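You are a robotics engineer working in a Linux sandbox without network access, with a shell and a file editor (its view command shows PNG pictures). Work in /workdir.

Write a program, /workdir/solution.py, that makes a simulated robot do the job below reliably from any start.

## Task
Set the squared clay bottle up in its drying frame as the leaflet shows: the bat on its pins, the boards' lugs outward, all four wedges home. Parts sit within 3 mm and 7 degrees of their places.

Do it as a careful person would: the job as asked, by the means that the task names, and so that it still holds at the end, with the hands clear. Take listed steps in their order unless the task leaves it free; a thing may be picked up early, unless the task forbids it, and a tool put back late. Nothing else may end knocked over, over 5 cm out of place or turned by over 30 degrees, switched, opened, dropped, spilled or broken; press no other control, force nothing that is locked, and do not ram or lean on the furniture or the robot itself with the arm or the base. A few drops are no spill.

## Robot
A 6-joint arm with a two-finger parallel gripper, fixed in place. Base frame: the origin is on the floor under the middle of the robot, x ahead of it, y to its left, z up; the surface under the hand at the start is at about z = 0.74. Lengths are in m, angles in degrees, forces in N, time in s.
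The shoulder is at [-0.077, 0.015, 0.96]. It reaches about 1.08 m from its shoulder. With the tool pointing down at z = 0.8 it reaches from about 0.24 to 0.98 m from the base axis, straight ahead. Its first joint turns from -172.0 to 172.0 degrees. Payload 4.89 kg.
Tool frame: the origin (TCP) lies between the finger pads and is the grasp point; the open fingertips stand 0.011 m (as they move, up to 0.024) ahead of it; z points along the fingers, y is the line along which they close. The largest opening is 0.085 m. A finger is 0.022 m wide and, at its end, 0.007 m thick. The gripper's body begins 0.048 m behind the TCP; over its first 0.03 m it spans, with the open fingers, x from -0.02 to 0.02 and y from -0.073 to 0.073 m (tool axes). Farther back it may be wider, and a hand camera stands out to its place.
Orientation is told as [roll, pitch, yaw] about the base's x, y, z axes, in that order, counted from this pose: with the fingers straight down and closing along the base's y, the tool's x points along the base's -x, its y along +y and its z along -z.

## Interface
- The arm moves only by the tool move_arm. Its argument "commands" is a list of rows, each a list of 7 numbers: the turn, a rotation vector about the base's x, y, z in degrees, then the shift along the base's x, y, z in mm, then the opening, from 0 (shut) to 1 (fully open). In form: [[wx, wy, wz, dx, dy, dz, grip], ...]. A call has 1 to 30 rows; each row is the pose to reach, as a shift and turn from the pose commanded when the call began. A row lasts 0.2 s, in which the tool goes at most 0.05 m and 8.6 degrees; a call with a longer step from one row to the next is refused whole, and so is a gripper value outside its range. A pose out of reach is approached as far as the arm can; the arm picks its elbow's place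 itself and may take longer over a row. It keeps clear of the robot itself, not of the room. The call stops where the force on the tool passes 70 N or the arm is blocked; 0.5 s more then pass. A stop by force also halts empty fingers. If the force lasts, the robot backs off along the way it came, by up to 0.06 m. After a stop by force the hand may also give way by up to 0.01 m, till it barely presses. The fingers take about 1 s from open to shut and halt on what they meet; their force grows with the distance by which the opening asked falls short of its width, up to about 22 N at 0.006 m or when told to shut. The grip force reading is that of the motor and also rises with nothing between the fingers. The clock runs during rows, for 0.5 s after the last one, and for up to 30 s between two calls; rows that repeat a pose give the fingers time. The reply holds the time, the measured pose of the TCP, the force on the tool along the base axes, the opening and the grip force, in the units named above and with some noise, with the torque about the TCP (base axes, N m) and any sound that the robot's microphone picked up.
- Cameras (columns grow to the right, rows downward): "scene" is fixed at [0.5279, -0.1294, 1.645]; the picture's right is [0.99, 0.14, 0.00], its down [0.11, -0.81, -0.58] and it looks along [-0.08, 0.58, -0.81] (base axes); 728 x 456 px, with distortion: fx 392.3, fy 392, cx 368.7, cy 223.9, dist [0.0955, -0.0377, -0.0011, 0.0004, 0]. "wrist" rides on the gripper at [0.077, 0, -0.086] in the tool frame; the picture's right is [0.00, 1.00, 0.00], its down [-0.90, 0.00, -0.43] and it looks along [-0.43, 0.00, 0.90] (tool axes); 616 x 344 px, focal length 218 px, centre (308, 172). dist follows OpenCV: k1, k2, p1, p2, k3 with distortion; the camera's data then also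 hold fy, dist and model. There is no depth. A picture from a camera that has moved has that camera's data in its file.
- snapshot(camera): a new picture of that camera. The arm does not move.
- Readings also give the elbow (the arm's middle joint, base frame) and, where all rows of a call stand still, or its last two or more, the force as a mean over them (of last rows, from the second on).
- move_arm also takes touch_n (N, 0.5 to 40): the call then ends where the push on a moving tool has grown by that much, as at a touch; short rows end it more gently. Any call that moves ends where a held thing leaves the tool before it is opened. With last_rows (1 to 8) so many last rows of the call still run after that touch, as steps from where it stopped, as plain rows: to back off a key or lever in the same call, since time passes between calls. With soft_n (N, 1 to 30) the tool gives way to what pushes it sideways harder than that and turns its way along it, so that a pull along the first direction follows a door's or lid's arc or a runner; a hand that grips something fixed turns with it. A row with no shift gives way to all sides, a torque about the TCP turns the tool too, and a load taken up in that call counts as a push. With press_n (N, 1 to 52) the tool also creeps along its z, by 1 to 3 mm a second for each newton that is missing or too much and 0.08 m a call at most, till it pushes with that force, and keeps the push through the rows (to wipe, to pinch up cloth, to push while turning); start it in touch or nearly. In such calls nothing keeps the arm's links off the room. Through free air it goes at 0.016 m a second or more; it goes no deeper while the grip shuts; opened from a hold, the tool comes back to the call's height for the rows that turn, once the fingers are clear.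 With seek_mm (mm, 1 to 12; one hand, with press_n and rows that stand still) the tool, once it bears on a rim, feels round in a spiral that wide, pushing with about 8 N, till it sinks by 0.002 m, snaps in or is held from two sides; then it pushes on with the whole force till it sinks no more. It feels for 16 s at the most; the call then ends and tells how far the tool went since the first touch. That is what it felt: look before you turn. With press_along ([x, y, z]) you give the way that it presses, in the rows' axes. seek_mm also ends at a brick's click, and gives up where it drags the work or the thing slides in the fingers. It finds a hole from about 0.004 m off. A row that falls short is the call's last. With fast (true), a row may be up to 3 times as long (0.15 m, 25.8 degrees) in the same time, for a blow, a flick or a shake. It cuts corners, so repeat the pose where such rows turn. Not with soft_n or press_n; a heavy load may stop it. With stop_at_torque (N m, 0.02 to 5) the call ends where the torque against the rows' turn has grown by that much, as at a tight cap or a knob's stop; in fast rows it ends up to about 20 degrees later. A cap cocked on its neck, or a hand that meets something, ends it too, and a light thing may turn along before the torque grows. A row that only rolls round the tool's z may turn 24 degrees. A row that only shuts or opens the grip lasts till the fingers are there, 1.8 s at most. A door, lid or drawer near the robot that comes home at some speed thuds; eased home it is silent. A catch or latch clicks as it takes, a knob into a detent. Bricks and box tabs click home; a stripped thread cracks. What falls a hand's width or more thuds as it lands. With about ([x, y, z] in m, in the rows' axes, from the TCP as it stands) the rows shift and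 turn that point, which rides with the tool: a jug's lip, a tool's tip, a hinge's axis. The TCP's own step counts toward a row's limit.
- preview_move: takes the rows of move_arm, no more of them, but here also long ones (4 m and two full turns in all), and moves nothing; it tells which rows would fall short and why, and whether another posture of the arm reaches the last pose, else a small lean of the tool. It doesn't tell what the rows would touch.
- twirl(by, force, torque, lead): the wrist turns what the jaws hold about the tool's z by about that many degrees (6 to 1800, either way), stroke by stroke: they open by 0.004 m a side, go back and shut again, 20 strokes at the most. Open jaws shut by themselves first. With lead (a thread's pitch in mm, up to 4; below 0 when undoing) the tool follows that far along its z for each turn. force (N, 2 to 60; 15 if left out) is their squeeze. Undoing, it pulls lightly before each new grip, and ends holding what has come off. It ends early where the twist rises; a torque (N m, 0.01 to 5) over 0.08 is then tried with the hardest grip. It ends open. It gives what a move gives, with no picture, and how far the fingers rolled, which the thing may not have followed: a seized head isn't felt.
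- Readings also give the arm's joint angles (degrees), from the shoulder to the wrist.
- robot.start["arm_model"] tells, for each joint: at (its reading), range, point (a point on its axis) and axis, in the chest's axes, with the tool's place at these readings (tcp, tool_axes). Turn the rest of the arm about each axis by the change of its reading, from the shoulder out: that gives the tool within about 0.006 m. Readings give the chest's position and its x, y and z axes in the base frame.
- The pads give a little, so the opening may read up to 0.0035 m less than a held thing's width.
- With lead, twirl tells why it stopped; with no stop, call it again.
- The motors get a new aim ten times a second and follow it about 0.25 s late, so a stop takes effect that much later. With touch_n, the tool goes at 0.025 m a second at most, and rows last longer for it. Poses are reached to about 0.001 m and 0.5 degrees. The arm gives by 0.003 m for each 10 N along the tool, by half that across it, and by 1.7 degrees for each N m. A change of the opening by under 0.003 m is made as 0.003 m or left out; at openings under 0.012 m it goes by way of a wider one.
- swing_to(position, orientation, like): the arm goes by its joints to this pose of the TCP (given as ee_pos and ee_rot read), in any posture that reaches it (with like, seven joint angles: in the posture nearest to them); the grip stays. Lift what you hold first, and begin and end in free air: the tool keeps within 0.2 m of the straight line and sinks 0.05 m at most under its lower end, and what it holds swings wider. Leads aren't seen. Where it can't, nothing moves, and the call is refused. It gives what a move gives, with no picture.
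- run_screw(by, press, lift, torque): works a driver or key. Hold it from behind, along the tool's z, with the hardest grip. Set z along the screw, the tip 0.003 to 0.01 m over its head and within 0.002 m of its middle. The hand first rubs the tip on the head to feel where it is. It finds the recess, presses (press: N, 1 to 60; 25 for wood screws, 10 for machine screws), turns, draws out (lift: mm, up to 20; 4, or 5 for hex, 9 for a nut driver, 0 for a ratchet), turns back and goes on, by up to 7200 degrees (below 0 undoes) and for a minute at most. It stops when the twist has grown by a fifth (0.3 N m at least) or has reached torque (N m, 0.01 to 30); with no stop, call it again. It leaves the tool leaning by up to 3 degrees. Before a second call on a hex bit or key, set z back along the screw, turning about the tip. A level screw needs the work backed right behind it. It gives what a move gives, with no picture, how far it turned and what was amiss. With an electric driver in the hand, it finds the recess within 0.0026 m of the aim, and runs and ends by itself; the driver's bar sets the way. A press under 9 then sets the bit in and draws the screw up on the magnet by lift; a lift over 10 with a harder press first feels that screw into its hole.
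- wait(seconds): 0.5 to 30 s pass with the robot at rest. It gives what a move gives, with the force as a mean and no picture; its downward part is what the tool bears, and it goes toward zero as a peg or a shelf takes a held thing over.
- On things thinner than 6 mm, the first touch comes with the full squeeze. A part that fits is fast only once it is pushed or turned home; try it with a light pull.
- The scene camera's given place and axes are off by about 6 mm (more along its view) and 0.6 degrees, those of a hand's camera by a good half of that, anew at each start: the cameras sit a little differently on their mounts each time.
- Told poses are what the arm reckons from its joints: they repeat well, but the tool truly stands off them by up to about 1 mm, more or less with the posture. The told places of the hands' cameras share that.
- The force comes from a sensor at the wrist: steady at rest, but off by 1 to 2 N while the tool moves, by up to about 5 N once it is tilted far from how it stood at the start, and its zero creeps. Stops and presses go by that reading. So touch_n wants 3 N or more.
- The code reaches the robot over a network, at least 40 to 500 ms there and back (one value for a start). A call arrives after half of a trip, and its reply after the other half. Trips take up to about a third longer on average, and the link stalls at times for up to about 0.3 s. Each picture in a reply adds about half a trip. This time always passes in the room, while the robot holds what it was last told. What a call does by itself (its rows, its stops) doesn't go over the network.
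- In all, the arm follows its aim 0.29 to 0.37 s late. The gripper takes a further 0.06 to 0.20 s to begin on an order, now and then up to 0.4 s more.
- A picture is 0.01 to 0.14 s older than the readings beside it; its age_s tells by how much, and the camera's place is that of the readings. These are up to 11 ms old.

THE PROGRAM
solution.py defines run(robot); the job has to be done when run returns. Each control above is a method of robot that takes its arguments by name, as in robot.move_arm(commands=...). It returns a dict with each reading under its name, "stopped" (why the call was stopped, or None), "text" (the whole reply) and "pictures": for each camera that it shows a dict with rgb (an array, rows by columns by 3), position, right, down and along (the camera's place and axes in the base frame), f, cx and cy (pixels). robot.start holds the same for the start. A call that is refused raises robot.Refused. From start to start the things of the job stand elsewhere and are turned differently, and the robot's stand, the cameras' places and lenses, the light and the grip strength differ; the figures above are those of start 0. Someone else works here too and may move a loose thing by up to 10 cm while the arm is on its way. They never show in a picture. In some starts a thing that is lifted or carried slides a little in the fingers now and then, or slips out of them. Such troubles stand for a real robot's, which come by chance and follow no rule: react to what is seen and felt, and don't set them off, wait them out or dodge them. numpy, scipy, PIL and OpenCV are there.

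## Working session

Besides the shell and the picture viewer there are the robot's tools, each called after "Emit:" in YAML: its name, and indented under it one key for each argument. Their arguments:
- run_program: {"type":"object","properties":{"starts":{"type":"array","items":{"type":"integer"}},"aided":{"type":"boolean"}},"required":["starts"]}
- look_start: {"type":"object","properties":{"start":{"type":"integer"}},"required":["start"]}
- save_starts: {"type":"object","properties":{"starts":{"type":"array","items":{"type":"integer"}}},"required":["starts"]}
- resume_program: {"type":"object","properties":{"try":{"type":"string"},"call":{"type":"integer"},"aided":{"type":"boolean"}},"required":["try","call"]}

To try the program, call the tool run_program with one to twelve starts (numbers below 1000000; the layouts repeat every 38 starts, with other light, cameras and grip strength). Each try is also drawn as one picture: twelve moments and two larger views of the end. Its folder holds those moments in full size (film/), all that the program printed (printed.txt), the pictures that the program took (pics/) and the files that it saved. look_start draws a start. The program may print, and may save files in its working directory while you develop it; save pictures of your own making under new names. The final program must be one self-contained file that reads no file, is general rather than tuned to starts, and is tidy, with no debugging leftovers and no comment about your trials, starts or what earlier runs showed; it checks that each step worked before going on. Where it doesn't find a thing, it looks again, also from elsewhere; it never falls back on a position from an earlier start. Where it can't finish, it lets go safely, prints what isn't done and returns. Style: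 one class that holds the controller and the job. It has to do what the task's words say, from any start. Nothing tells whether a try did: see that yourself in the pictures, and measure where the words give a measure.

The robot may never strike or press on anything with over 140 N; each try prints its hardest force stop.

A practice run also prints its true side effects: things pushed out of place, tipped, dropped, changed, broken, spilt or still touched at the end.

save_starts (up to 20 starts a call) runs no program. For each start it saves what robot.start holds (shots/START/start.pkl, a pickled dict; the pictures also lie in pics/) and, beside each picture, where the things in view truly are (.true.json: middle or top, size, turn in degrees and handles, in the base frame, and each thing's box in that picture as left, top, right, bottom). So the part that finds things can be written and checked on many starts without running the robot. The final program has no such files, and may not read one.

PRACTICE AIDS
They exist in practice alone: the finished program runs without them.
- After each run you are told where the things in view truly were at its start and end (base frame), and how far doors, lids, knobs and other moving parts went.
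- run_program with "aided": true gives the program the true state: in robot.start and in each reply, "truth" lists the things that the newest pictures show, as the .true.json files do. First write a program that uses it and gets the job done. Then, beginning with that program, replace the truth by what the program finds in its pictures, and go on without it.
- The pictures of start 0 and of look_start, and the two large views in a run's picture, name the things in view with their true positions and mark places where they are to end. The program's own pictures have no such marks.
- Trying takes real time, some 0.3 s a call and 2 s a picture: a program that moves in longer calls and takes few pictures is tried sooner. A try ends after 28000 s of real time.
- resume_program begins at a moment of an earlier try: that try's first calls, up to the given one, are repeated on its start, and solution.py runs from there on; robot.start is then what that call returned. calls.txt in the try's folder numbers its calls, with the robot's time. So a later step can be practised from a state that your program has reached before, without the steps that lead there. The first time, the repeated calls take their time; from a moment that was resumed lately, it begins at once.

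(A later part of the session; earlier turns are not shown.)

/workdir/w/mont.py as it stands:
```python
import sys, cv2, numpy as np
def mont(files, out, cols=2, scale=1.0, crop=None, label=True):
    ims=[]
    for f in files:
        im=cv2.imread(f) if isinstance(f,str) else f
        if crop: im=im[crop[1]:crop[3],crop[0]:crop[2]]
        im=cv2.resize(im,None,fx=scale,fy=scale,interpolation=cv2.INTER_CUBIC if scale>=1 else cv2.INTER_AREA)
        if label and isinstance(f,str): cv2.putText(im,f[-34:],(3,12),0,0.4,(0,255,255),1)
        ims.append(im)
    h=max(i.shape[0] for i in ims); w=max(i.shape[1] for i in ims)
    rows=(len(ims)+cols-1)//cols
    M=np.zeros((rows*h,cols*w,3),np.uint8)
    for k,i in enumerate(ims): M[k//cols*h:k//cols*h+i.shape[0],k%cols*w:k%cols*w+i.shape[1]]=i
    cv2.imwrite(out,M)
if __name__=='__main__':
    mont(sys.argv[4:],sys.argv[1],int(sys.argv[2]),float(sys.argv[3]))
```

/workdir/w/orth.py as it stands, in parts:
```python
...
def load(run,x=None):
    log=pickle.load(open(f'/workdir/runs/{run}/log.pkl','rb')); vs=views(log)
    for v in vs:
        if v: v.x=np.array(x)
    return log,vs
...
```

```bash
cd /workdir; df -h . | tail -1; ls runs/007_start22/pics | head -8; cat runs/007_start22/pics/$(ls runs/007_start22/pics | grep wrist.json | sed -n 2p); mkdir -p src; 
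cat > src/a_base.py <<'E'
"""Sets the squared clay bottle up in its drying frame.

Order of work, as on the leaflet: bat, two boards, bottle, two boards, collar, four wedges.
Everything is found with the wrist camera, by fitting the parts' edges to its pictures.
Lengths are in mm, angles in degrees, poses are 4 x 4 matrices in the robot's base frame.
"""
from functools import lru_cache
from itertools import product
from types import SimpleNamespace as Record

import cv2
import numpy as np
from numpy.linalg import inv, norm
from scipy.optimize import least_squares
from scipy.spatial import ConvexHull
from scipy.spatial.transform import Rotation

TABLE = 740.0
UP = np.array([0.0, 0.0, 1.0])


# ---------------------------------------------------------------- poses

def frame(axes, origin):
    pose = np.eye(4)
    pose[:3, :3], pose[:3, 3] = axes, origin
    return pose


def shift(x=0.0, y=0.0, z=0.0):
    return frame(np.eye(3), (x, y, z))


def turn(x=0.0, y=0.0, z=0.0):
    """The pose that is turned by this rotation vector."""
    return frame(cv2.Rodrigues(np.radians([float(x), float(y), float(z)]))[0], 0.0)


def placed(pose, points):
    """Points of a pose's own frame, seen from outside it. Takes a stack of poses too."""
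    return points @ np.swapaxes(pose[..., :3, :3], -1, -2) + pose[..., None, :3, 3]


def unit(vectors):
    return vectors / (norm(vectors, axis=-1, keepdims=True) + 1e-12)


def bearing(vector):
    return np.degrees(np.arctan2(vector[1], vector[0]))


def polar(radius, azimuth, z=TABLE):
    return np.array([radius * np.cos(np.radians(azimuth)), radius * np.sin(np.radians(azimuth)), z])


def difference(start, end):
    """The turn and the shift, along the base's axes, that lead from one pose to another."""
    spin = Rotation.from_matrix(end[:3, :3] @ start[:3, :3].T).as_rotvec(degrees=True)
    return spin, end[:3, 3] - start[:3, 3]


def apart(start, end):
    """Angle and distance between two poses."""
    return tuple(norm(part) for part in difference(start, end))


def line(start, end, step, angle=7.5):
    """Evenly spaced poses after start, up to end."""
    spin, way = difference(start, end)
    count = int(np.ceil(max(norm(way) / step, norm(spin) / angle, 1e-6)))
    return [frame(turn(*spin * share)[:3, :3] @ start[:3, :3], start[:3, 3] + way * share)
            for share in np.arange(1, count + 1) / count]


# ---------------------------------------------------------------- the arm

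DOWN = turn(y=180)
SHOULDER = np.array([60.0, 0.0, 960.0])
UPPER_ARM, FOREARM, SIDE_STEP, WRIST_STEP, HAND = 425.0, 392.0, 134.0, 100.0, 242.0
JOINT_LOW = np.array([-165.0, -90.0, 14.0, -62.0, 20.0, -174.0])
JOINT_HIGH = np.array([165.0, 108.0, 158.0, 268.0, 160.0, 174.0])
FULLY_OPEN = 85.0


def posture(tools):
    """Inverse kinematics, elbow up, for a stack of tool poses."""
    tools = np.asarray(tools).reshape(-1, 4, 4)
    x, y, z, tcp = (tools[:, :3, k] for k in range(4))
    wrist = tcp - HAND * z - SHOULDER
    reach = np.maximum(np.hypot(wrist[:, 0], wrist[:, 1]), SIDE_STEP)
    swing = np.arctan2(wrist[:, 1], wrist[:, 0]) - np.arcsin(SIDE_STEP / reach)
    ahead = np.stack([np.cos(swing), np.sin(swing), 0 * swing], 1)
    left = np.cross(UP, ahead)
    link = unit(np.cross(z, left))
    knee = wrist - WRIST_STEP * link
    out, high = (knee * ahead).sum(1), knee[:, 2]
    cosine = np.clip((out ** 2 + high ** 2 - UPPER_ARM ** 2 - FOREARM ** 2) / (2 * UPPER_ARM * FOREARM), -1, 1)
    bend = np.arccos(cosine)
    lean = np.arctan2(out, high) - np.arctan2(FOREARM * np.sin(bend), UPPER_ARM + FOREARM * cosine)
    pitch = np.arctan2(-link[:, 2], (link * ahead).sum(1))
    side = np.arccos(np.clip((z * left).sum(1), -1, 1))
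    roll = np.arctan2((link * y).sum(1), -(link * x).sum(1))
    joints = np.degrees(np.stack([swing, lean, bend, lean + bend - pitch, side, roll], 1))
    elbow = UPPER_ARM * (np.sin(lean)[:, None] * ahead + np.cos(lean)[:, None] * UP)
    cuff = knee - SIDE_STEP * left
    spine = [wrist + 90 * z, wrist + 45 * z, wrist, wrist - 15 * z, (wrist + knee) / 2, knee, knee - 12 * link,
             (knee + cuff) / 2, cuff] + [cuff + (elbow - cuff) * share for share in (0.15, 0.3, 0.5)]
    return Record(slack=np.minimum(joints - JOINT_LOW, JOINT_HIGH - joints).min(1), joints=joints,
                  angles=np.degrees(np.stack([swing, pitch, side, roll], 1)), spine=np.stack(spine, 1) + SHOULDER)


def tool_axes(swing, pitch, side, roll):
    """The tool's axes for the four angles that posture() gives."""
    return (turn(z=swing) @ turn(y=pitch) @ turn(x=90 - side) @ DOWN @ turn(z=roll))[:3, :3]


def arc(start, end, bow=0.0):
    """Poses from start to end, round the base, that keep the wrist's joints within their ranges."""
    angles = posture([start, end]).angles
    radii = [norm(pose[:2, 3]) for pose in (start, end)]
    azimuths = [bearing(pose[:2, 3]) for pose in (start, end)]
    length = norm(end[:3, 3] - start[:3, 3]) + 2 * abs(bow)
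    count = int(np.ceil(max(length / 12, np.abs(angles[1] - angles[0]).sum() / 4, 1)))
    poses = []
    for share in np.arange(1, count + 1) / count:
        def mix(a, b):
            return a + (b - a) * share
        spot = polar(mix(*radii) + bow * np.sin(np.pi * share), mix(*azimuths), mix(start[2, 3], end[2, 3]))
        poses.append(frame(tool_axes(*mix(*angles)), spot))
    return poses


def fingertip(opening):
    """How far the fingertips stand ahead of the TCP."""
    return float(np.interp(opening, [0, 13, 28, 42, 54, 60, 72, 85], [23.9, 24, 23.5, 22.2, 19.9, 18.9, 15.5, 10.7]))


def box(x0, x1, y0, y1, z0, z1):
    return np.array(list(product((x0, x1), (y0, y1), (z0, z1))), float)


def finger_boxes(opening):
    half, tip = opening / 2, fingertip(opening)
    one = [box(-11, 11, half, half + 7.5, tip - 39, tip),
           box(-10, 10, half + 5, half + 13.5, tip - 39, tip - 7),
           box(-10, 10, half + 5, half + 24, tip - 45, tip - 30),
           box(-20, 20, half - 6, half + 38, tip - 60, tip - 39),
           box(-20, 20, 20, min(73, half + 46), -90, tip - 55)]
    return one + [corners * [1, -1, 1] for corners in one]


@lru_cache(None)
def hand_points(opening):
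    """Points on the skin of the fingers, the gripper's body and its cameras, in the tool's frame."""
    rigid = [box(-20, 20, -25, 25, -90, -48), box(-34, 34, -34, 34, -150, -85),
             box(62, 99, -22, 22, -114, -76), box(34, 62, -15, 15, -125, -100), box(-52, -30, -17, 17, -120, -72)]
    points = []
    for corners in finger_boxes(opening) + rigid:
        low, high = corners.min(0), corners.max(0)
        pitch = 7.5 if high[2] > 0 else 16
        grid = np.array(list(product(*(np.linspace(a, b, int(np.ceil((b - a) / pitch)) + 1)
                                       for a, b in zip(low, high)))))
        on_faces = (np.isclose(grid, low) | np.isclose(grid, high)).sum(1)
        points.append(grid[(on_faces > 1) | np.isclose(grid[:, 2], high[2])])
    return np.concatenate(points)


# ---------------------------------------------------------------- the parts' shapes

def ring(radius, z, x=0.0, sides=24):
    angles = (np.arange(sides) + 0.5) * 2 * np.pi / sides
    radius = radius / np.cos(np.pi / sides)
    return np.stack([x + radius * np.cos(angles), radius * np.sin(angles), np.full(sides, float(z))], 1)


def drum(radius, z0, z1, top_radius=None, x=0.0, sides=24):
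    return np.concatenate([ring(radius, z0, x, sides), ring(top_radius or radius, z1, x, sides)])


def oblong(x0, x1, y0, y1, z):
    return np.array([[x0, y0, z], [x1, y0, z], [x1, y1, z], [x0, y1, z]], float)


def rounded_square(half, corner, z):
    angles = np.radians(np.linspace(0, 90, 6))
    quarter = np.stack([half - corner + corner * np.cos(angles), half - corner + corner * np.sin(angles),
                        np.full(6, float(z))], 1)
    return np.concatenate([placed(turn(z=90 * k), quarter) for k in range(4)])


def depth_in(shape, points):
    """Distance of points from a shape, negative inside it; a little short off its corners."""
    return np.maximum.reduceat(shape.planes[:, :3] @ points.T + shape.planes[:, 3:], shape.first).min(0)


def make_shape(solids, marks=(), unseen=(), pitch=3.0):
    """A rigid body of convex solids, with points along its edges. Marks are outlines on level faces."""
    planes, edges = [], []
    for index, corners in enumerate([*solids, *unseen]):
        hull = ConvexHull(corners)
        planes.append(np.unique(hull.equations.round(5), axis=0))
        for face, others in enumerate(hull.neighbors if index < len(solids) else ()):
            for k, other in enumerate(others):
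                normals = hull.equations[[face, other], :3]
                if other > face and normals[0] @ normals[1] < 0.9995:
                    edges.append((*corners[np.delete(hull.simplices[face], k)], *normals, False))
    edges += [(a, b, UP, UP, True) for loop in marks for a, b in zip(loop, np.roll(loop, -1, 0))]
    shape = Record(planes=np.concatenate(planes), first=np.cumsum([0] + [len(p) for p in planes[:-1]]),
                   solids=list(solids))
    samples = []
    for a, b, one, other, mark in edges:
        count = max(1, round(norm(b - a) / pitch))
        samples += [(a + (b - a) * (k + 0.5) / count, unit(b - a), one, other, [mark] * 3) for k in range(count)]
    samples = np.random.default_rng(0).permutation(np.array(samples, float))
    points, along, one, other, mark = samples.transpose(1, 0, 2)
    mark = mark[:, 0] > 0
    out, across = unit(one + other), unit(one - other)
    filled = sum(depth_in(shape, points + 0.3 * (out + sign * 1.6 * across)) < 0 for sign in (1, -1))
    covered = depth_in(shape, points + 0.3 * out) < 0
    keep = mark | ((filled == 0) & ~covered) | ((filled == 1) & covered)
    lift = np.where(covered[:, None], 0.0, 0.3 * out)
    for sign in (1, -1):
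        probe = 0.3 * (0.5 * out + sign * 1.6 * across)
        lift += (covered & (depth_in(shape, points + probe) > 0))[:, None] * (probe - 0.45 * out)
    shape.points, shape.along, shape.one, shape.other = points[keep], along[keep], one[keep], other[keep]
    shape.lifted = (points + lift)[keep]
    shape.sharp = (mark | ((one * other).sum(1) < 0.8))[keep]
    everything = np.concatenate([*solids, *unseen])
    shape.middle = (everything.min(0) + everything.max(0)) / 2
    shape.radius = norm(everything - shape.middle, axis=1).max()
    return shape
E
```

```text
/dev/vda        252G  1.6G   80G   2% /
000_scene.json
000_scene.png
000_wrist.json
000_wrist.png
003_wrist.json
003_wrist.png
008_wrist.json
008_wrist.png
{"position": [0.2992, 0.2969, 0.8761], "right": [-0.71, 0.7042, -0.001], "down": [0.0244, 0.0261, 0.9994], "along": [0.7038, 0.7095, -0.0357], "f": 218.3, "cx": 308.0, "cy": 172.0, "age_s": 0.021}
```

```bash
cd /workdir; python - <<'E'
s=open('src/a_base.py').read()
old=s[s.index("    filled = sum("):s.index("    shape.points, shape.along")]
new='''    free = [depth_in(shape, points + 0.3 * (out + sign * 1.6 * across)) > 0 for sign in (1, -1)]
    covered = depth_in(shape, points + 0.3 * out) < 0
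    keep = mark | np.where(covered, free[0] != free[1], free[0] & free[1])
    lift = 0.4 * np.where(covered[:, None], np.where(free[0][:, None], across, -across), out)
'''
s=s.replace(old,new)
s+='''

def section(half_width, y0, y1, z):
    return oblong(-half_width, half_width, y0, y1, z)


PIN_RADIUS, SLOT_RADIUS, SLOT_DEPTH, BAT_HEIGHT = 85.0, 33.9, 18.0, 27.0
BOARD_WIDTH, BOARD_HEIGHT, LUG_TOP = 54.0, 116.0, 93.0
COLLAR_HEIGHT, HEAD_HEIGHT, BLADE_LENGTH, BOTTLE_HEIGHT = 16.0, 20.0, 34.0, 150.0
RACK_SLOTS, RACK_FLOOR = (-78.0, -26.0, 26.0, 78.0), 8.0

# A board's origin is the middle of its foot, a wedge's the top of its blade; both have y outward.
BOARD = make_shape([
    np.concatenate([section(25.5, -3.5, 3.5, 0), section(27, -5, 5, 2.5), section(27, -5, 5, 108),
                    section(27, -5, 2.6, 114.5), section(25.5, -5, 2, BOARD_HEIGHT)]),
    box(16, 27, 5, 13, 84, LUG_TOP), box(-27, -16, 5, 13, 84, LUG_TOP)], pitch=2.5)
WEDGE = make_shape([box(-14, 14, 0, 12.6, 0, HEAD_HEIGHT),
                    np.concatenate([section(10, 0, 5.7, 0), section(7.75, 0, 1.4, -BLADE_LENGTH)])], pitch=1.5)
COLLAR = make_shape([placed(turn(z=90 * k), box(*sides, 0, COLLAR_HEIGHT)) for k in range(4) for sides in (
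    (45.15, 53.5, -74, 74), (39.7, 45.15, 10.6, 74), (39.7, 45.15, -74, -10.6))])
BOTTLE = make_shape(
    [np.concatenate([rounded_square(26, 5, 0), rounded_square(28, 6, 6), rounded_square(28, 6, 90), ring(13, 123)]),
     drum(13, 123, 138), drum(13, 138, 147, 18.5), drum(18.5, 147, BOTTLE_HEIGHT)],
    marks=[ring(9.5, BOTTLE_HEIGHT)], pitch=2.5)
# The bat's origin is the top of its plinth; its holes, and the wheel's pins, lie on the x axis.
BAT = make_shape(
    [drum(100, -BAT_HEIGHT, -SLOT_DEPTH, sides=64), box(-51, 51, -51, 51, -SLOT_DEPTH, 0),
     box(-20, 20, 76, 88, -SLOT_DEPTH, -0.5), box(-20, 20, -88, -76, -SLOT_DEPTH, -0.5)],
    marks=[mark for side in (1, -1) for mark in (
        oblong(side * 28.45, side * 39.3, -27.7, 27.7, 0), ring(6.1, -SLOT_DEPTH, side * PIN_RADIUS))])
WHEEL = make_shape([drum(97.6, -10, 0, sides=64)] + [drum(4.8, 0, 14.5, 2.6, side * PIN_RADIUS, 16) for side in (1, -1)],
                   unseen=[drum(60, -45, -10, sides=12)], pitch=1.5)
STAND = make_shape([drum(60, 0, 30)])
RACK = make_shape([box(-38, 38, -100, 100, 0, 26)], marks=[section(28, y - 5.8, y + 5.8, 26) for y in RACK_SLOTS])
WEDGE_RACK = make_shape([box(-22, 22, -95, 95, 0, 44)])
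'''
open('src/a_base.py','w').write(s)
E
cat > src/b_camera.py <<'E'


# ---------------------------------------------------------------- pictures

MOUNT = shift(77, 0, -86) @ turn(y=-25.5) @ turn(z=90)


def make_picture(data, tool, opening, mount):
    rgb = np.asarray(data["rgb"])
    picture = Record(rgb=rgb, f=data["f"], centre=np.array([data["cx"] - 0.5, data["cy"] - 0.5]),
                     tool=tool, opening=opening, slopes=None)
    set_mount(picture, mount)
    return picture


def set_mount(picture, mount):
    """Puts the camera on the hand, and blanks what the fingers hide from it."""
    picture.camera = picture.tool @ mount
    hidden = np.ones(picture.rgb.shape[:2], np.uint8)
    hidden[3:-3, 3:-3] = 0
    for corners in finger_boxes(picture.opening):
        corners = np.maximum(corners, [-99, -99, -70])
        pixels, _ = project(picture, placed(picture.tool, corners))
        cv2.fillConvexPoly(hidden, cv2.convexHull(pixels.round().astype(np.int32)), 1)
    picture.usable = 1 - cv2.dilate(hidden, np.ones((7, 7), np.uint8))


def project(picture, points):
    local = (points - picture.camera[:3, 3]) @ picture.camera[:3, :3]
    depth = np.maximum(local[..., 2], 1.0)
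    return local[..., :2] / depth[..., None] * picture.f + picture.centre, depth


def on_level(picture, pixels, z):
    """Where the rays through these pixels meet the height z."""
    rays = np.concatenate([(pixels - picture.centre) / picture.f, np.ones_like(pixels[..., :1])], -1)
    rays = rays @ picture.camera[:3, :3].T
    return picture.camera[:3, 3] + rays * (z - picture.camera[2, 3]) / np.minimum(rays[..., 2:], -1e-6)


def sample(image, pixels, method=cv2.INTER_LINEAR):
    grid = pixels.reshape(-1, pixels.shape[-2], 2).astype(np.float32)
    return cv2.remap(image, grid, None, method).reshape(pixels.shape[:-1] + image.shape[2:])


def viewpoint(target, distance, azimuth, slant=0.0):
    """The tool pose whose camera sees the target clear of the fingers, looking slant away from straight down."""
    sight = turn(z=azimuth) @ turn(y=-slant)
    pose = sight @ turn(y=12) @ DOWN
    pose[:3, 3] = target + distance * sight[:3, 2] - pose[:3, :3] @ MOUNT[:3, 3]
    return pose
E
cat > build.py <<'E'
import sys,glob
parts=sorted(glob.glob('/workdir/src/[a-y]_*.py'))
s=''.join(open(p).read() for p in parts)
open('/workdir/w/sol.py','w').write(s)
for tail in sys.argv[1:]: s+='\n\n'+open(f'/workdir/dev/{tail}.py').read()
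open('/workdir/solution.py','w').write(s); print(len(s.splitlines()),'lines')
E
mkdir -p dev
cat > dev/log.py <<'E'
import pickle as _pickle, time as _time
np.set_printoptions(precision=2, suppress=True, linewidth=170)
class _Logged:
    def __init__(s, robot):
        s.r=robot; s.Refused=robot.Refused; s.start=robot.start; s.n=0
        s.f=open('log.pkl','wb') if not getattr(robot,'replay',0) else None
        s._put('start',{},robot.start)
    def _put(s,name,kw,r):
        s.last=r
        if s.f is None: return
        q=r if isinstance(r,str) else {**r,'pictures':{c:{k:v for k,v in p.items() if k!='rgb'} for c,p in r.get('pictures',{}).items()}}
        _pickle.dump((name,kw,q),s.f); s.f.flush()
    def __getattr__(s,name):
        def call(**kw):
            s.n+=1
            try: r=getattr(s.r,name)(**kw)
            except s.Refused as e: s._put(name,kw,str(e)); raise
            s._put(name,kw,r); return r
        return call
E
cat > dev/survey.py <<'E'
def run(robot):
    robot=_Logged(robot); S=Record(tool=None,sum=None)
    def read(r):
        S.r=r; S.tool=frame(Rotation.from_euler('xyz',r['ee_rot'],degrees=True).as_matrix()@DOWN[:3,:3],np.array(r['ee_pos'])*1e3)
    read(robot.start); S.sum=S.tool.copy()
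    def follow(poses):
        rows=[]; last=S.tool
        for a,b in zip(poses,poses[1:]+[None]):
            if b is None or apart(last,b)[0]>8 or apart(last,b)[1]>46: rows+=line(last,a,46,8); last=a
        rows+=[rows[-1]]
        while rows:
            part,rows=rows[:20],rows[20:]
            cmd=[[*map(float,np.concatenate(difference(S.tool,p))),1.0] for p in part]
            S.sum=frame(turn(*cmd[-1][:3])[:3,:3]@S.sum[:3,:3],S.sum[:3,3]+cmd[-1][3:6])
            read(robot.move_arm(commands=cmd))
            if S.r['stopped']: print(S.r['stopped'],S.tool[:3,3]); raise SystemExit
        print('err',np.concatenate(difference(part[-1],S.tool)),'sum',np.concatenate(difference(S.sum,S.tool)))
    def go(T):
        path=arc(S.tool,T); q=posture(path)
        if q.slack.min()<0: print('unreachable',T[:3,3],q.joints[q.slack.argmin()]); return False
        follow(path); return True
    def snap():
        return make_picture(robot.snapshot(camera='wrist')['pictures']['wrist'],S.tool,85.,MOUNT)
    az=bearing(S.tool[:2,3])
    follow([shift(z=max(1,1100-S.tool[2,3]))@S.tool])
    go(viewpoint(polar(660,az),620,az,14)); p=snap()
    g=np.stack(np.meshgrid(np.arange(-400,1100,4.),np.arange(-600,1100,4.)),-1); P=np.dstack([g,np.full(g.shape[:2],785.)])
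    uv,_=project(p,P); L=np.log(p.rgb.astype(np.float32)+8); c=sample(L[...,2]-L[...,0],uv); m=sample(p.usable,uv,0)>0
    c=np.where(m,c-np.median(c[m]),0).astype(np.float32); c=np.minimum(c,0.6)
    r=np.hypot(*np.mgrid[-32:33,-32:33])*4; k=(r<95)/(r<95).sum()-((r>101)&(r<125))/((r>101)&(r<125)).sum()
    sc=cv2.filter2D(c,-1,k); rr=np.hypot(g[...,0],g[...,1]); sc[(rr<480)|(rr>900)]=0; w=g.reshape(-1,2)[sc.argmax()]; az=bearing(w); print('wheel',w,az,norm(w),sc.max())
    for da,r,yaw,sl in SURVEY:
        T=viewpoint(polar(r,az+da),430/np.cos(np.radians(sl)),az+da+yaw,sl)
        if go(T): snap()
    for yaw,sl in ((-90,20),(0,35),(90,20)):
        if go(viewpoint(np.r_[w,785],300/np.cos(np.radians(sl)),az+yaw,sl)): snap()
SURVEY=[(24,700,-90,0),(18,840,0,24),(12,520,0,0),(-2,700,90,0),(-12,840,0,24),(-22,700,-90,0),(-28,500,0,0),(-38,840,0,24),(-44,680,90,0)]
E
python build.py log survey; python - <<'E'
import time; t=time.time()
import sys; sys.path.insert(0,'/workdir')
from solution import *
print(time.time()-t)
for n in 'BOARD WEDGE COLLAR BOTTLE BAT WHEEL RACK'.split(): s=globals()[n]; print(n,len(s.points),s.sharp.sum(),len(s.planes),s.radius)
print(len(hand_points(85)))
print(MOUNT)
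az=45
for da,r,yaw,sl in SURVEY:
    T=viewpoint(polar(r,az+da),430/np.cos(np.radians(sl)),az+da+yaw,sl); q=posture(T); print(T[:3,3],q.joints,q.slack,abs(tool_axes(*q.angles[0])-T[:3,:3]).max().round(6))
for yaw,sl in ((-90,20),(0,35),(90,20)):
    T=viewpoint(polar(720,az,785),300/np.cos(np.radians(sl)),az+yaw,sl);q=posture(T); print(T[:3,3],q.joints,q.slack)
T=viewpoint(polar(660,az),620,az,14);q=posture(T); print(T[:3,3],q.joints,q.slack)
print(posture(shift(-8.9,628.2,1017.8)@DOWN).joints)
E
```

```text
374 lines
0.796422004699707
BOARD 432 358 26 63.99414035675454
WEDGE 282 282 12 31.059459106687612
COLLAR 928 928 72 91.66378783358236
BOTTLE 2256 256 168 82.61554618714422
BAT 1192 1000 84 101.02665229375226
WHEEL 1600 832 116 98.90051779643416
RACK 588 588 6 107.76363022838457
531
[[  0.    -0.9   -0.43  77.  ]
 [  1.     0.     0.     0.  ]
 [  0.    -0.43   0.9  -86.  ]
 [  0.     0.     0.     1.  ]]
[ 304.48  632.92 1069.87] [[53.28 24.58 70.42 91.7  78.45 73.95]] [56.42] 0.0
[ 336.75  660.9  1101.89] [[ 56.    22.75  72.22 106.89  88.55  -6.85]] [58.22] 0.0
[ 314.49  484.28 1069.87] [[48.87 12.91 83.99 85.02 91.69 -7.96]] [68.31] 0.0
[ 472.78  519.41 1069.87] [[ 44.28  23.52  72.73  95.97 102.   -88.69]] [58.] 0.0
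[ 622.08  403.99 1101.89] [[ 23.87  19.28  77.04 108.17  88.11  -8.93]] [63.04] 0.0
[ 666.8   220.64 1069.87] [[ 3.66 20.26 76.35 92.58 78.69 70.26]] [58.69] 0.0
[ 533.08  162.98 1069.87] [[  4.74   6.5   91.62  86.38  92.53 -12.  ]] [66.38] 0.0
[ 736.22   90.4  1101.89] [[ -4.58  17.87  78.91 108.54  87.61 -11.33]] [64.91] 0.0
[ 678.89   69.3  1069.87] [[ -1.34  17.48  81.28  99.25 101.99 -92.39]] [58.01] 0.0
[ 494.29  523.95 1010.55] [[ 41.86  26.54  76.85 103.83  97.99  86.83]] [62.01]
[ 434.46  434.46 1035.92] [[ 33.84   1.63 113.19 137.44  85.66 -10.29]] [44.81]
[ 523.95  494.29 1010.55] [[  32.56   25.49   77.84  101.6    82.19 -102.56]] [62.19]
[ 417.17  417.17 1258.32] [[35.15  6.63 66.37 74.98 89.66 -9.84]] [52.37]
[[ 84.02  19.1   85.96 105.05  90.    84.02]]
```

Emit:
run_program:
  starts: [0,10]
  aided: true

```text
start 0: the program ran to its end; ended at 64 s after 27 calls; force stops 0; side effects: none; picture: runs/008_start0/film.png
truly, at the start (base frame, m): slotted bat middle [0.38, 0.681, 0.783], turned -13.0 degrees; squared clay bottle middle [0.481, 0.274, 0.815], turned 23.0 degrees; wooden collar middle [0.77, 0.573, 0.748], turned -178.0 degrees; drying board middle [0.688, 0.175, 0.757], turned -147.0 degrees; drying board middle [0.649, 0.11, 0.746], turned -68.0 degrees; drying board middle [0.54, 0.353, 0.746], turned -25.0 degrees; drying board middle [0.683, 0.4, 0.746], turned 72.0 degrees; red wedge middle [0.158, 0.774, 0.777], turned -51.0 degrees; red wedge middle [0.195, 0.804, 0.777], turned -51.0 degrees; red wedge middle [0.232, 0.835, 0.777], turned -51.0 degrees; red wedge middle [0.269, 0.865, 0.777], turned -51.0 degrees; wedge rack middle [0.218, 0.824, 0.762], turned -51.0 degrees
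truly, at the end (base frame, m): slotted bat middle [0.38, 0.681, 0.783], turned -13.0 degrees; squared clay bottle middle [0.481, 0.274, 0.815], turned 23.0 degrees; wooden collar middle [0.77, 0.573, 0.748], turned -178.0 degrees; drying board middle [0.688, 0.175, 0.757], turned -147.0 degrees; drying board middle [0.649, 0.11, 0.746], turned -68.0 degrees; drying board middle [0.54, 0.353, 0.746], turned -25.0 degrees; drying board middle [0.683, 0.4, 0.746], turned 72.0 degrees; red wedge middle [0.158, 0.774, 0.777], turned -51.0 degrees; red wedge middle [0.195, 0.804, 0.777], turned -51.0 degrees; red wedge middle [0.232, 0.835, 0.777], turned -51.0 degrees; red wedge middle [0.269, 0.865, 0.777], turned -51.0 degrees; board rack middle [0.795, 0.293, 0.753], turned -45.0 degrees
err [ 0.   0.   0.   0.3  0.4 -0.2] sum [ 0.   0.   0.   0.3  0.4 -0.2]
err [-0.    0.1  -0.11 -0.14 -0.5  -0.02] sum [-0.    0.1  -0.11  0.16 -0.1  -0.22]
wheel [520. 512.] 44.55585556688807 729.7561236467975 0.57305026
err [-0.09  0.04  0.06  0.22 -0.04 -0.37] sum [-0.03  0.01 -0.06  0.38 -0.15 -0.59]
err [-0.05 -0.09  0.02 -0.06  0.53  0.51] sum [-0.04 -0.09 -0.05  0.32  0.38 -0.08]
err [ 0.05  0.08  0.02 -0.44 -0.03 -0.37] sum [-0.   -0.01  0.02 -0.12  0.35 -0.45]
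err [-0.06  0.21 -0.2  -0.19 -0.13  0.33] sum [-0.05  0.21 -0.18 -0.31  0.23 -0.12]
err [-0.05  0.08  0.24  0.4  -0.35  0.61] sum [ 0.2   0.13  0.16  0.1  -0.12  0.49]
err [-0.04  0.09 -0.14  0.11  0.33 -0.37] sum [ 0.07 -0.17 -0.09  0.21  0.21  0.12]
err [-0.07 -0.12  0.16  0.07  0.16  0.33] sum [ 0.11 -0.07  0.08  0.28  0.37  0.45]
err [ 0.1   0.01  0.06 -0.1  -0.49 -0.29] sum [ 0.16 -0.08  0.17  0.19 -0.12  0.16]
err [ 0.2  -0.39 -0.27 -0.41  0.27 -0.07] sum [ 0.3  -0.18 -0.18 -0.23  0.15  0.09]
err [0.35 0.21 0.36 0.01 0.36 0.45] sum [ 0.06  0.08  0.13 -0.21  0.51  0.54]
err [ 0.14 -0.01 -0.32  0.03 -0.82 -0.42] sum [ 0.03  0.03 -0.2  -0.18 -0.32  0.11]
err [0.   0.   0.34 0.09 0.24 0.45] sum [ 0.01 -0.01  0.14 -0.09 -0.07  0.56]

start 10: the program ran to its end; ended at 49 s after 27 calls; force stops 0; side effects: none; picture: runs/008_start10/film.png
truly, at the start (base frame, m): slotted bat middle [0.684, 0.211, 0.783], turned -74.0 degrees; squared clay bottle middle [0.751, -0.007, 0.815], turned 168.0 degrees; wooden collar middle [0.798, -0.168, 0.748], turned 157.0 degrees; drying board middle [0.395, -0.337, 0.798], turned 32.0 degrees; drying board middle [0.468, -0.253, 0.746], turned 18.0 degrees; drying board middle [0.467, -0.17, 0.756], turned 176.0 degrees; drying board middle [0.606, -0.279, 0.746], turned -79.0 degrees; red wedge middle [0.491, 0.385, 0.777], turned -69.0 degrees; red wedge middle [0.535, 0.402, 0.777], turned -69.0 degrees; red wedge middle [0.58, 0.419, 0.777], turned -69.0 degrees; red wedge middle [0.625, 0.435, 0.777], turned -69.0 degrees; wedge rack middle [0.564, 0.412, 0.762], turned -69.0 degrees; leaflet middle [0.943, 0.224, 0.873], turned -90.0 degrees
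truly, at the end (base frame, m): slotted bat middle [0.684, 0.211, 0.783], turned -74.0 degrees; squared clay bottle middle [0.751, -0.007, 0.815], turned 168.0 degrees; wooden collar middle [0.798, -0.168, 0.748], turned 157.0 degrees; drying board middle [0.395, -0.337, 0.798], turned 32.0 degrees; drying board middle [0.468, -0.253, 0.746], turned 18.0 degrees; drying board middle [0.467, -0.17, 0.756], turned 176.0 degrees; drying board middle [0.606, -0.279, 0.746], turned -79.0 degrees; red wedge middle [0.491, 0.385, 0.777], turned -69.0 degrees; red wedge middle [0.535, 0.402, 0.777], turned -69.0 degrees; red wedge middle [0.58, 0.419, 0.777], turned -69.0 degrees; red wedge middle [0.625, 0.435, 0.777], turned -69.0 degrees; board rack middle [0.62, -0.355, 0.753], turned -90.0 degrees
err [ 0.   0.   0.   0.1  0.2 -0.1] sum [ 0.   0.   0.   0.1  0.2 -0.1]
err [-0.1  -0.01 -0.09 -0.03  0.21  0.58] sum [-0.1  -0.01 -0.09  0.07  0.41  0.48]
wheel [580.   4.] 0.3951370425074883 580.0137929394438 0.5823201
err [-0.06 -0.35  0.24 -0.43 -0.01 -0.17] sum [-0.11 -0.24  0.18 -0.36  0.4   0.31]
err [-0.25  0.13 -0.24  0.55 -0.47 -0.09] sum [-0.1  -0.03  0.    0.19 -0.07  0.22]
err [ 0.23 -0.15 -0.24 -0.38 -0.25  0.03] sum [ 0.14 -0.17 -0.19 -0.18 -0.32  0.25]
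err [-0.2   0.1   0.18  0.07  0.59 -0.07] sum [ 0.    0.19 -0.01 -0.12  0.27  0.18]
err [-0.1   0.02  0.08  0.11 -0.09  0.31] sum [ 0.08 -0.02  0.16 -0.    0.18  0.49]
err [ 0.07  0.18 -0.35  0.03 -0.26 -0.47] sum [ 0.02  0.05 -0.24  0.02 -0.07  0.02]
err [ 0.31  0.18  0.36 -0.08  0.3  -0.17] sum [ 0.26  0.2   0.12 -0.06  0.23 -0.15]
err [-0.28 -0.04 -0.04 -0.64 -0.08  0.41] sum [-0.03  0.15  0.13 -0.7   0.15  0.26]
err [ 0.14 -0.14 -0.2   0.49 -0.41 -0.37] sum [ 0.03 -0.11 -0.03 -0.21 -0.25 -0.11]
err [ 0.   -0.1  -0.08 -0.46  0.53  0.45] sum [-0.1  -0.06 -0.13 -0.67  0.27  0.34]
err [ 0.   -0.   -0.1   0.48 -0.17 -0.02] sum [ 0.09 -0.1  -0.2  -0.19  0.1   0.31]
err [-0.3  -0.2   0.38  0.16  0.27 -0.15] sum [-0.2  -0.17  0.16 -0.03  0.37  0.16]
```

```bash
cd /workdir; cat > w/rl.py <<'E'
import sys,pickle,glob,json,os,time; sys.path.insert(0,'/workdir/w')
from sol import *
import sol
from mont import mont
np.set_printoptions(precision=2, suppress=True, linewidth=170)
def rundir(r): return r if r.startswith('/') else sorted(glob.glob(f'/workdir/runs/*{r}'))[-1]
def readlog(r):
    d=rundir(r); L=[]
    with open(d+'/log.pkl','rb') as f:
        while True:
            try: L.append(pickle.load(f))
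            except EOFError: break
    return d,L
def rgb(d,i,c='wrist'): return cv2.imread(f'{d}/pics/{i:03d}_{c}.png')[...,::-1].copy()
def eepose(r): return frame(Rotation.from_euler('xyz',r['ee_rot'],degrees=True).as_matrix()@DOWN[:3,:3],np.array(r['ee_pos'])*1e3)
def truth_pose(t):
    c=np.array(t['centre'])*1e3; n=t['name']; Y=turn(z=t['yaw'])
    if n=='drying board': return 'board',shift(*c)@Y@turn(x=t.get('tilt',0))@turn(z=180)@shift(0,0,-58)
    if n=='slotted bat': return 'bat',shift(*c)@Y@shift(z=13.5)
    if n=='squared clay bottle': return 'bottle',shift(*c)@Y@shift(z=-75)
    if n=='wooden collar': return 'collar',shift(*c)@Y@shift(z=-8)
    if n=='red wedge': return 'wedge',shift(*c)@Y@turn(z=180)@shift(0,-6.3,7)
    if n=='board rack': return 'rack',shift(*c)@Y@shift(z=-13)
    if n=='wedge rack': return 'wedge rack',shift(*c)@Y@shift(z=-22)
    return n,shift(*c)@Y
E
python - <<'E'
import sys; sys.path.insert(0,'/workdir/w')
from rl import *
d,L=readlog('008_start0'); print(sorted(os.listdir(d+'/pics'))[:10]); ims=[]
for i,(n,kw,r) in enumerate(L):
    if n=='snapshot':
        p=make_picture({**r['pictures']['wrist'],'rgb':rgb(d,i)},T,85.,MOUNT); im=p.rgb[...,::-1].copy()
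        cs,_=cv2.findContours(p.usable,cv2.RETR_LIST,cv2.CHAIN_APPROX_NONE); cv2.drawContours(im,cs,-1,(0,255,0),1); ims.append(im)
        tr=r['truth']
    else: T=eepose(r)
mont(ims[1:],'/workdir/w/m1.png',3,0.85); print(tr[:3]); print(L[3][2]['pictures'])
E
```

```text
Traceback (most recent call last):
  File "<stdin>", line 3, in <module>
  File "/workdir/w/rl.py", line 9, in readlog
    with open(d+'/log.pkl','rb') as f:
         ~~~~^^^^^^^^^^^^^^^^^^^
FileNotFoundError: [Errno 2] No such file or directory: '/workdir/runs/008_start0/log.pkl'
```

View /workdir/w/m1.png

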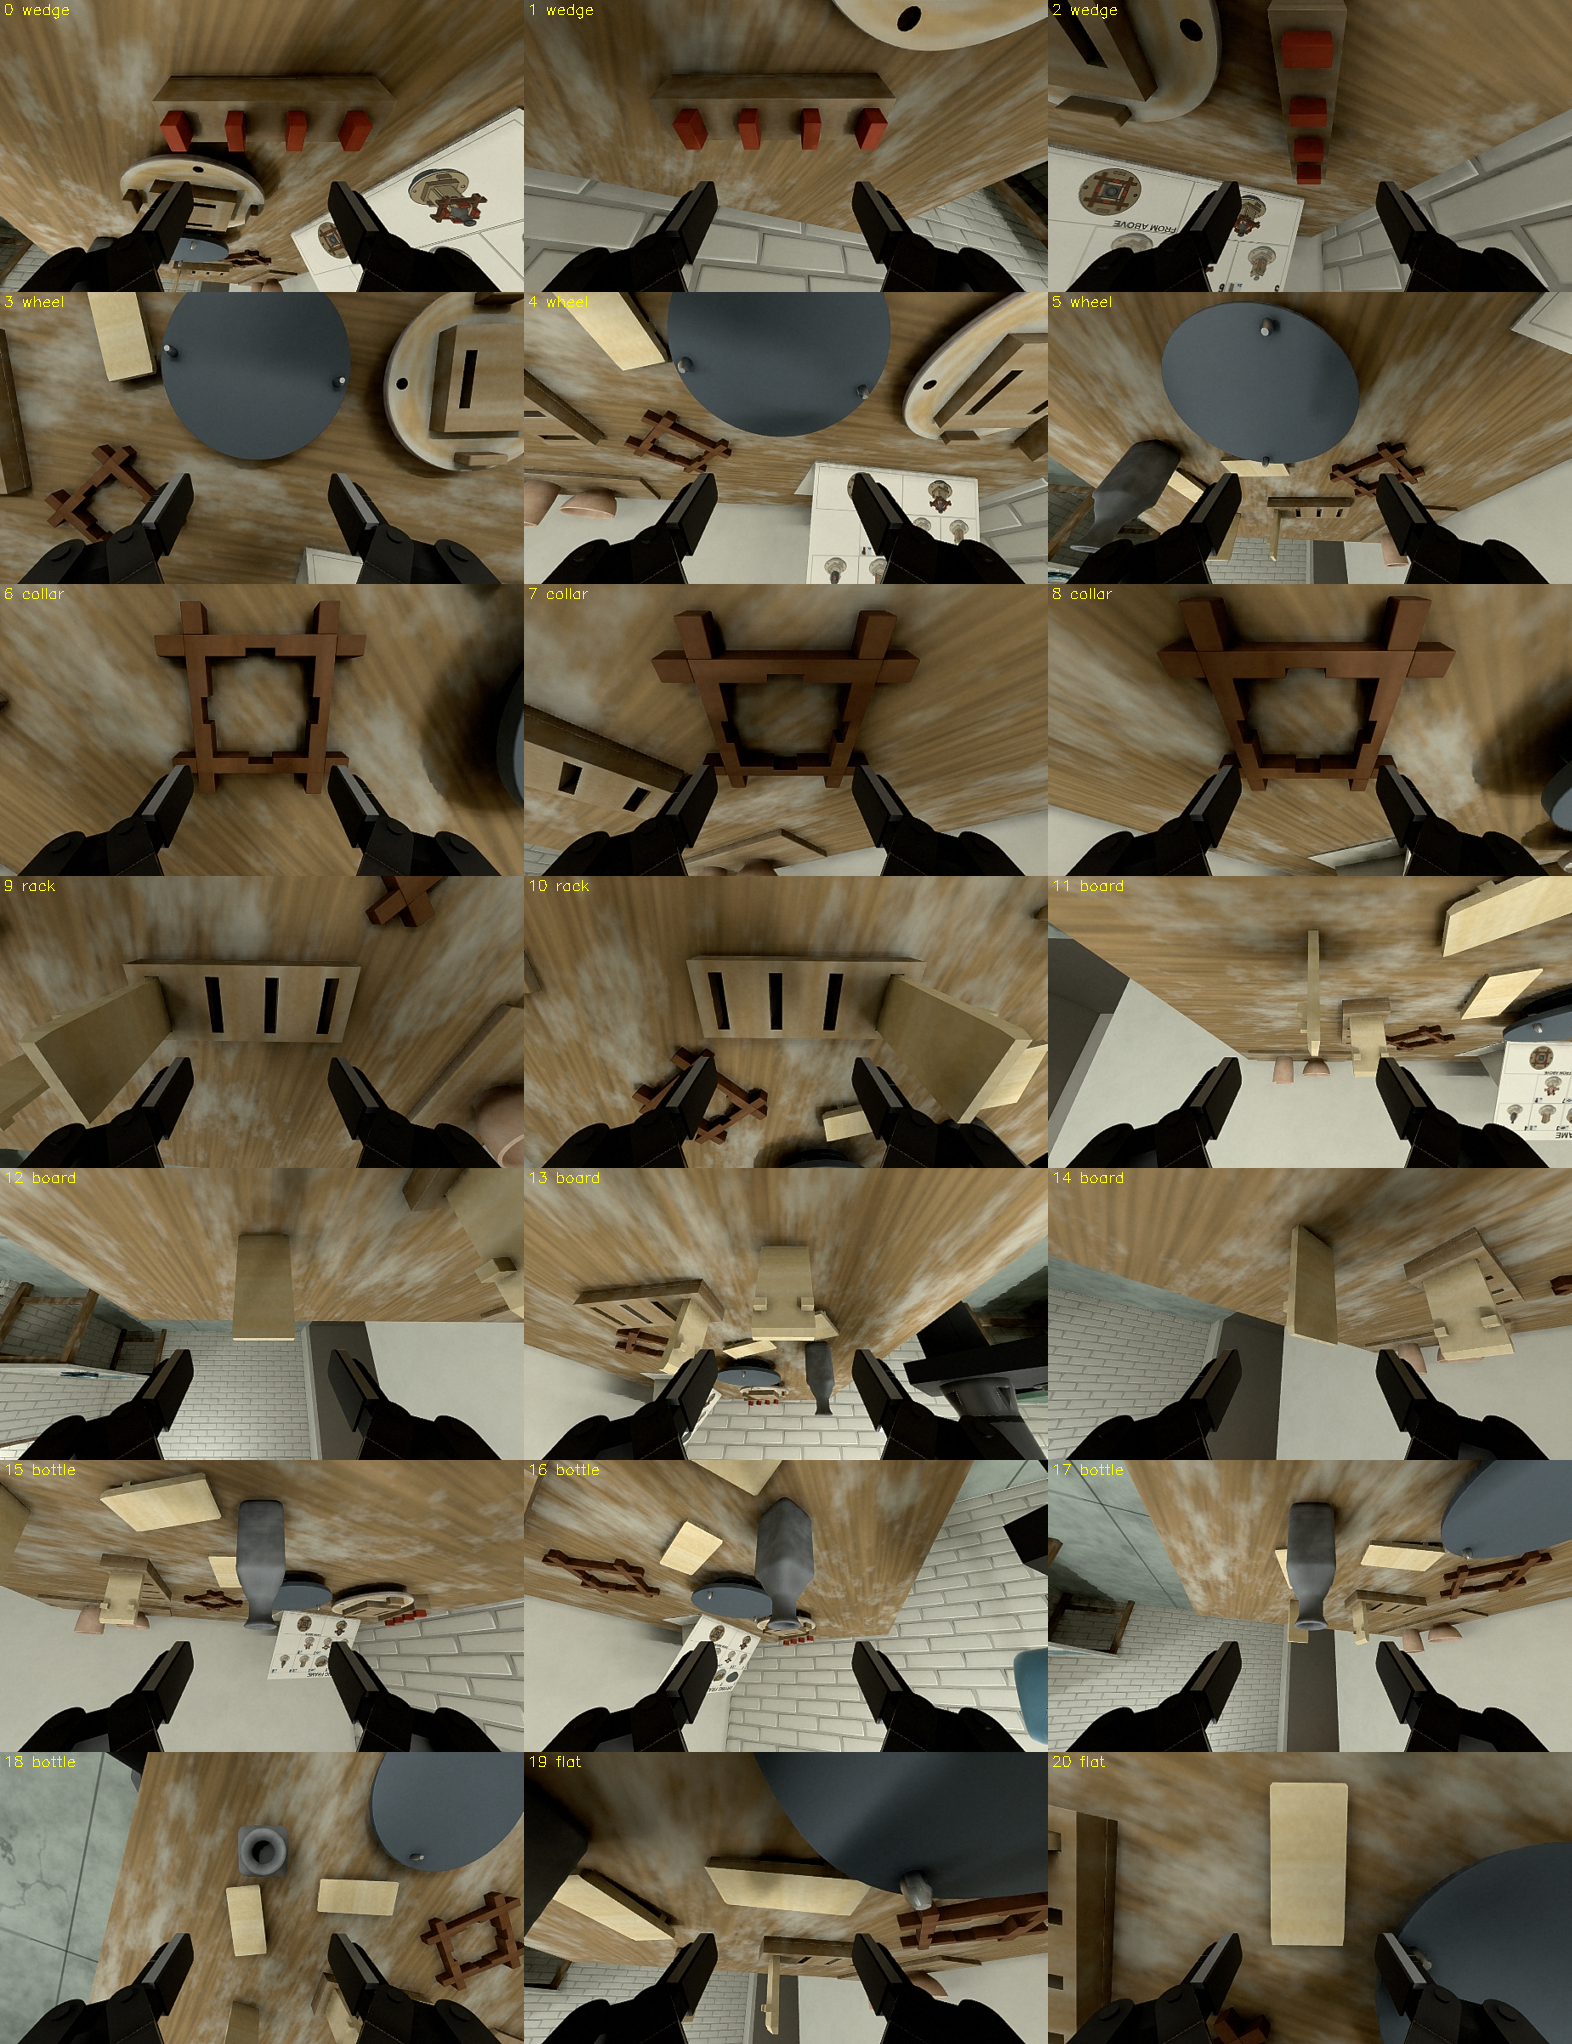

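```bash
cd /workdir; ls -la runs/008_start0 runs/008_start10; ls runs/008_start0/pics | head; find / -name log.pkl -mmin -20 2>/dev/null
```

```text
runs/008_start0:
total 1800
drwxr-xr-x 4 agent agent    4096 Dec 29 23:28 .
drwxr-xr-x 9 agent agent    4096 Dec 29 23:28 ..
-rw-r--r-- 1 agent agent     501 Jan  1  1970 calls.txt
drwxr-xr-x 2 agent agent    4096 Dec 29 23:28 film
-rw-r--r-- 1 agent agent 1794969 Jan  1  1970 film.png
drwxr-xr-x 2 agent agent    4096 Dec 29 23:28 pics
-rw-r--r-- 1 agent agent    1217 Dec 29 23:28 printed.txt
-rw-r--r-- 1 agent agent   17865 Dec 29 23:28 solution.py

runs/008_start10:
total 1556
drwxr-xr-x 4 agent agent    4096 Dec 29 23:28 .
drwxr-xr-x 9 agent agent    4096 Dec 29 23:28 ..
-rw-r--r-- 1 agent agent     499 Jan  1  1970 calls.txt
drwxr-xr-x 2 agent agent    4096 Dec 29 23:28 film
-rw-r--r-- 1 agent agent 1546729 Jan  1  1970 film.png
drwxr-xr-x 2 agent agent    4096 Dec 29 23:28 pics
-rw-r--r-- 1 agent agent    1229 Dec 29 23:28 printed.txt
-rw-r--r-- 1 agent agent   17865 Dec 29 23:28 solution.py
000_scene.json
000_scene.png
000_wrist.json
000_wrist.png
004_wrist.json
004_wrist.png
007_wrist.json
007_wrist.png
009_wrist.json
009_wrist.png
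/workdir/runs/007_start22/log.pkl
```

```bash
cd /workdir; head -5 runs/008_start0/calls.txt; cat > dev/log.py <<'E'
import pickle as _pickle, time as _time
np.set_printoptions(precision=2, suppress=True, linewidth=170)
class _Logged:
    def __init__(s, robot):
        s.r=robot; s.Refused=robot.Refused; s.start=robot.start; s.n=0; s.L=[]; s.extra=[]
        s._put('start',{},robot.start)
    def _put(s,name,kw,r):
        s.last=r
        s.L.append((name,kw,r if isinstance(r,str) else {**r,'pictures':{c:{k:v for k,v in p.items() if k!='rgb'} for c,p in r.get('pictures',{}).items()}}))
    def save(s):
        if getattr(s.r,'replay',0): return
        with open('log.pkl','wb') as f: _pickle.dump(s.L,f)
    def __getattr__(s,name):
        def call(**kw):
            s.n+=1
            try: r=getattr(s.r,name)(**kw)
            except s.Refused as e: s._put(name,kw,str(e)); raise
            s._put(name,kw,r); return r
        return call
E
python - <<'E'
s=open('/workdir/dev/survey.py').read()
s=s.replace("        print('err',np.concatenate(difference(part[-1],S.tool)),'sum',np.concatenate(difference(S.sum,S.tool)))\n","")
s=s.replace("SURVEY=[","    robot.save()\nSURVEY=[")
open('/workdir/dev/survey.py','w').write(s)
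s=open('/workdir/w/rl.py').read()
a=s.index("def readlog"); b=s.index("def eepose")
s=s[:a]+'''def readlog(r):
    d=rundir(r); L=pickle.load(open(d+'/log.pkl','rb'))
    files={c:iter(sorted(glob.glob(f'{d}/pics/*_{c}.png'),key=lambda f:int(os.path.basename(f).split('_')[0]))) for c in ('wrist','scene')}
    for n,kw,r in L:
        if not isinstance(r,str):
            for c,p in r['pictures'].items(): p['file']=next(files[c],None)
    return d,L
def withrgb(p): return {**p,'rgb':cv2.imread(p['file'])[...,::-1].copy()}
'''+s[b:]
open('/workdir/w/rl.py','w').write(s)
E
python build.py log survey
```

```text
1 1.6 s move_arm
2 5.3 s move_arm
3 5.8 s snapshot
4 10.8 s move_arm
5 11.2 s snapshot
374 lines
```

Emit:
run_program:
  starts: [0]
  aided: true

```text
start 0: the program ran to its end; ended at 64 s after 27 calls; force stops 0; side effects: none; picture: runs/009_start0/film.png
truly, at the start (base frame, m): slotted bat middle [0.38, 0.681, 0.783], turned -13.0 degrees; squared clay bottle middle [0.481, 0.274, 0.815], turned 23.0 degrees; wooden collar middle [0.77, 0.573, 0.748], turned -178.0 degrees; drying board middle [0.688, 0.175, 0.757], turned -147.0 degrees; drying board middle [0.649, 0.11, 0.746], turned -68.0 degrees; drying board middle [0.54, 0.353, 0.746], turned -25.0 degrees; drying board middle [0.683, 0.4, 0.746], turned 72.0 degrees; red wedge middle [0.158, 0.774, 0.777], turned -51.0 degrees; red wedge middle [0.195, 0.804, 0.777], turned -51.0 degrees; red wedge middle [0.232, 0.835, 0.777], turned -51.0 degrees; red wedge middle [0.269, 0.865, 0.777], turned -51.0 degrees; wedge rack middle [0.218, 0.824, 0.762], turned -51.0 degrees
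truly, at the end (base frame, m): slotted bat middle [0.38, 0.681, 0.783], turned -13.0 degrees; squared clay bottle middle [0.481, 0.274, 0.815], turned 23.0 degrees; wooden collar middle [0.77, 0.573, 0.748], turned -178.0 degrees; drying board middle [0.688, 0.175, 0.757], turned -147.0 degrees; drying board middle [0.649, 0.11, 0.746], turned -68.0 degrees; drying board middle [0.54, 0.353, 0.746], turned -25.0 degrees; drying board middle [0.683, 0.4, 0.746], turned 72.0 degrees; red wedge middle [0.158, 0.774, 0.777], turned -51.0 degrees; red wedge middle [0.195, 0.804, 0.777], turned -51.0 degrees; red wedge middle [0.232, 0.835, 0.777], turned -51.0 degrees; red wedge middle [0.269, 0.865, 0.777], turned -51.0 degrees; board rack middle [0.795, 0.293, 0.753], turned -45.0 degrees
wheel [520. 512.] 44.55585556688807 729.7561236467975 0.57305026
```

```bash
cd /workdir; python - <<'E'
import sys; sys.path.insert(0,'/workdir/w')
from rl import *
d,L=readlog('_start0'); ims=[]
for i,(n,kw,r) in enumerate(L):
    if n=='snapshot':
        p=make_picture(withrgb(r['pictures']['wrist']),T,85.,MOUNT); im=p.rgb[...,::-1].copy()
        cs,_=cv2.findContours(p.usable,cv2.RETR_LIST,cv2.CHAIN_APPROX_NONE); cv2.drawContours(im,cs,-1,(0,255,0),1); ims.append(im)
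        tr=r['truth']; pp=r['pictures']
    else: T=eepose(r)
mont(ims[1:],'/workdir/w/m3.png',3,0.85); print(tr[:3]); print(pp)
E
```

```text
Traceback (most recent call last):
  File "<stdin>", line 3, in <module>
  File "/workdir/w/rl.py", line 8, in readlog
    d=rundir(r); L=pickle.load(open(d+'/log.pkl','rb'))
                               ~~~~^^^^^^^^^^^^^^^^^^^
FileNotFoundError: [Errno 2] No such file or directory: '/workdir/runs/009_start0/log.pkl'
```

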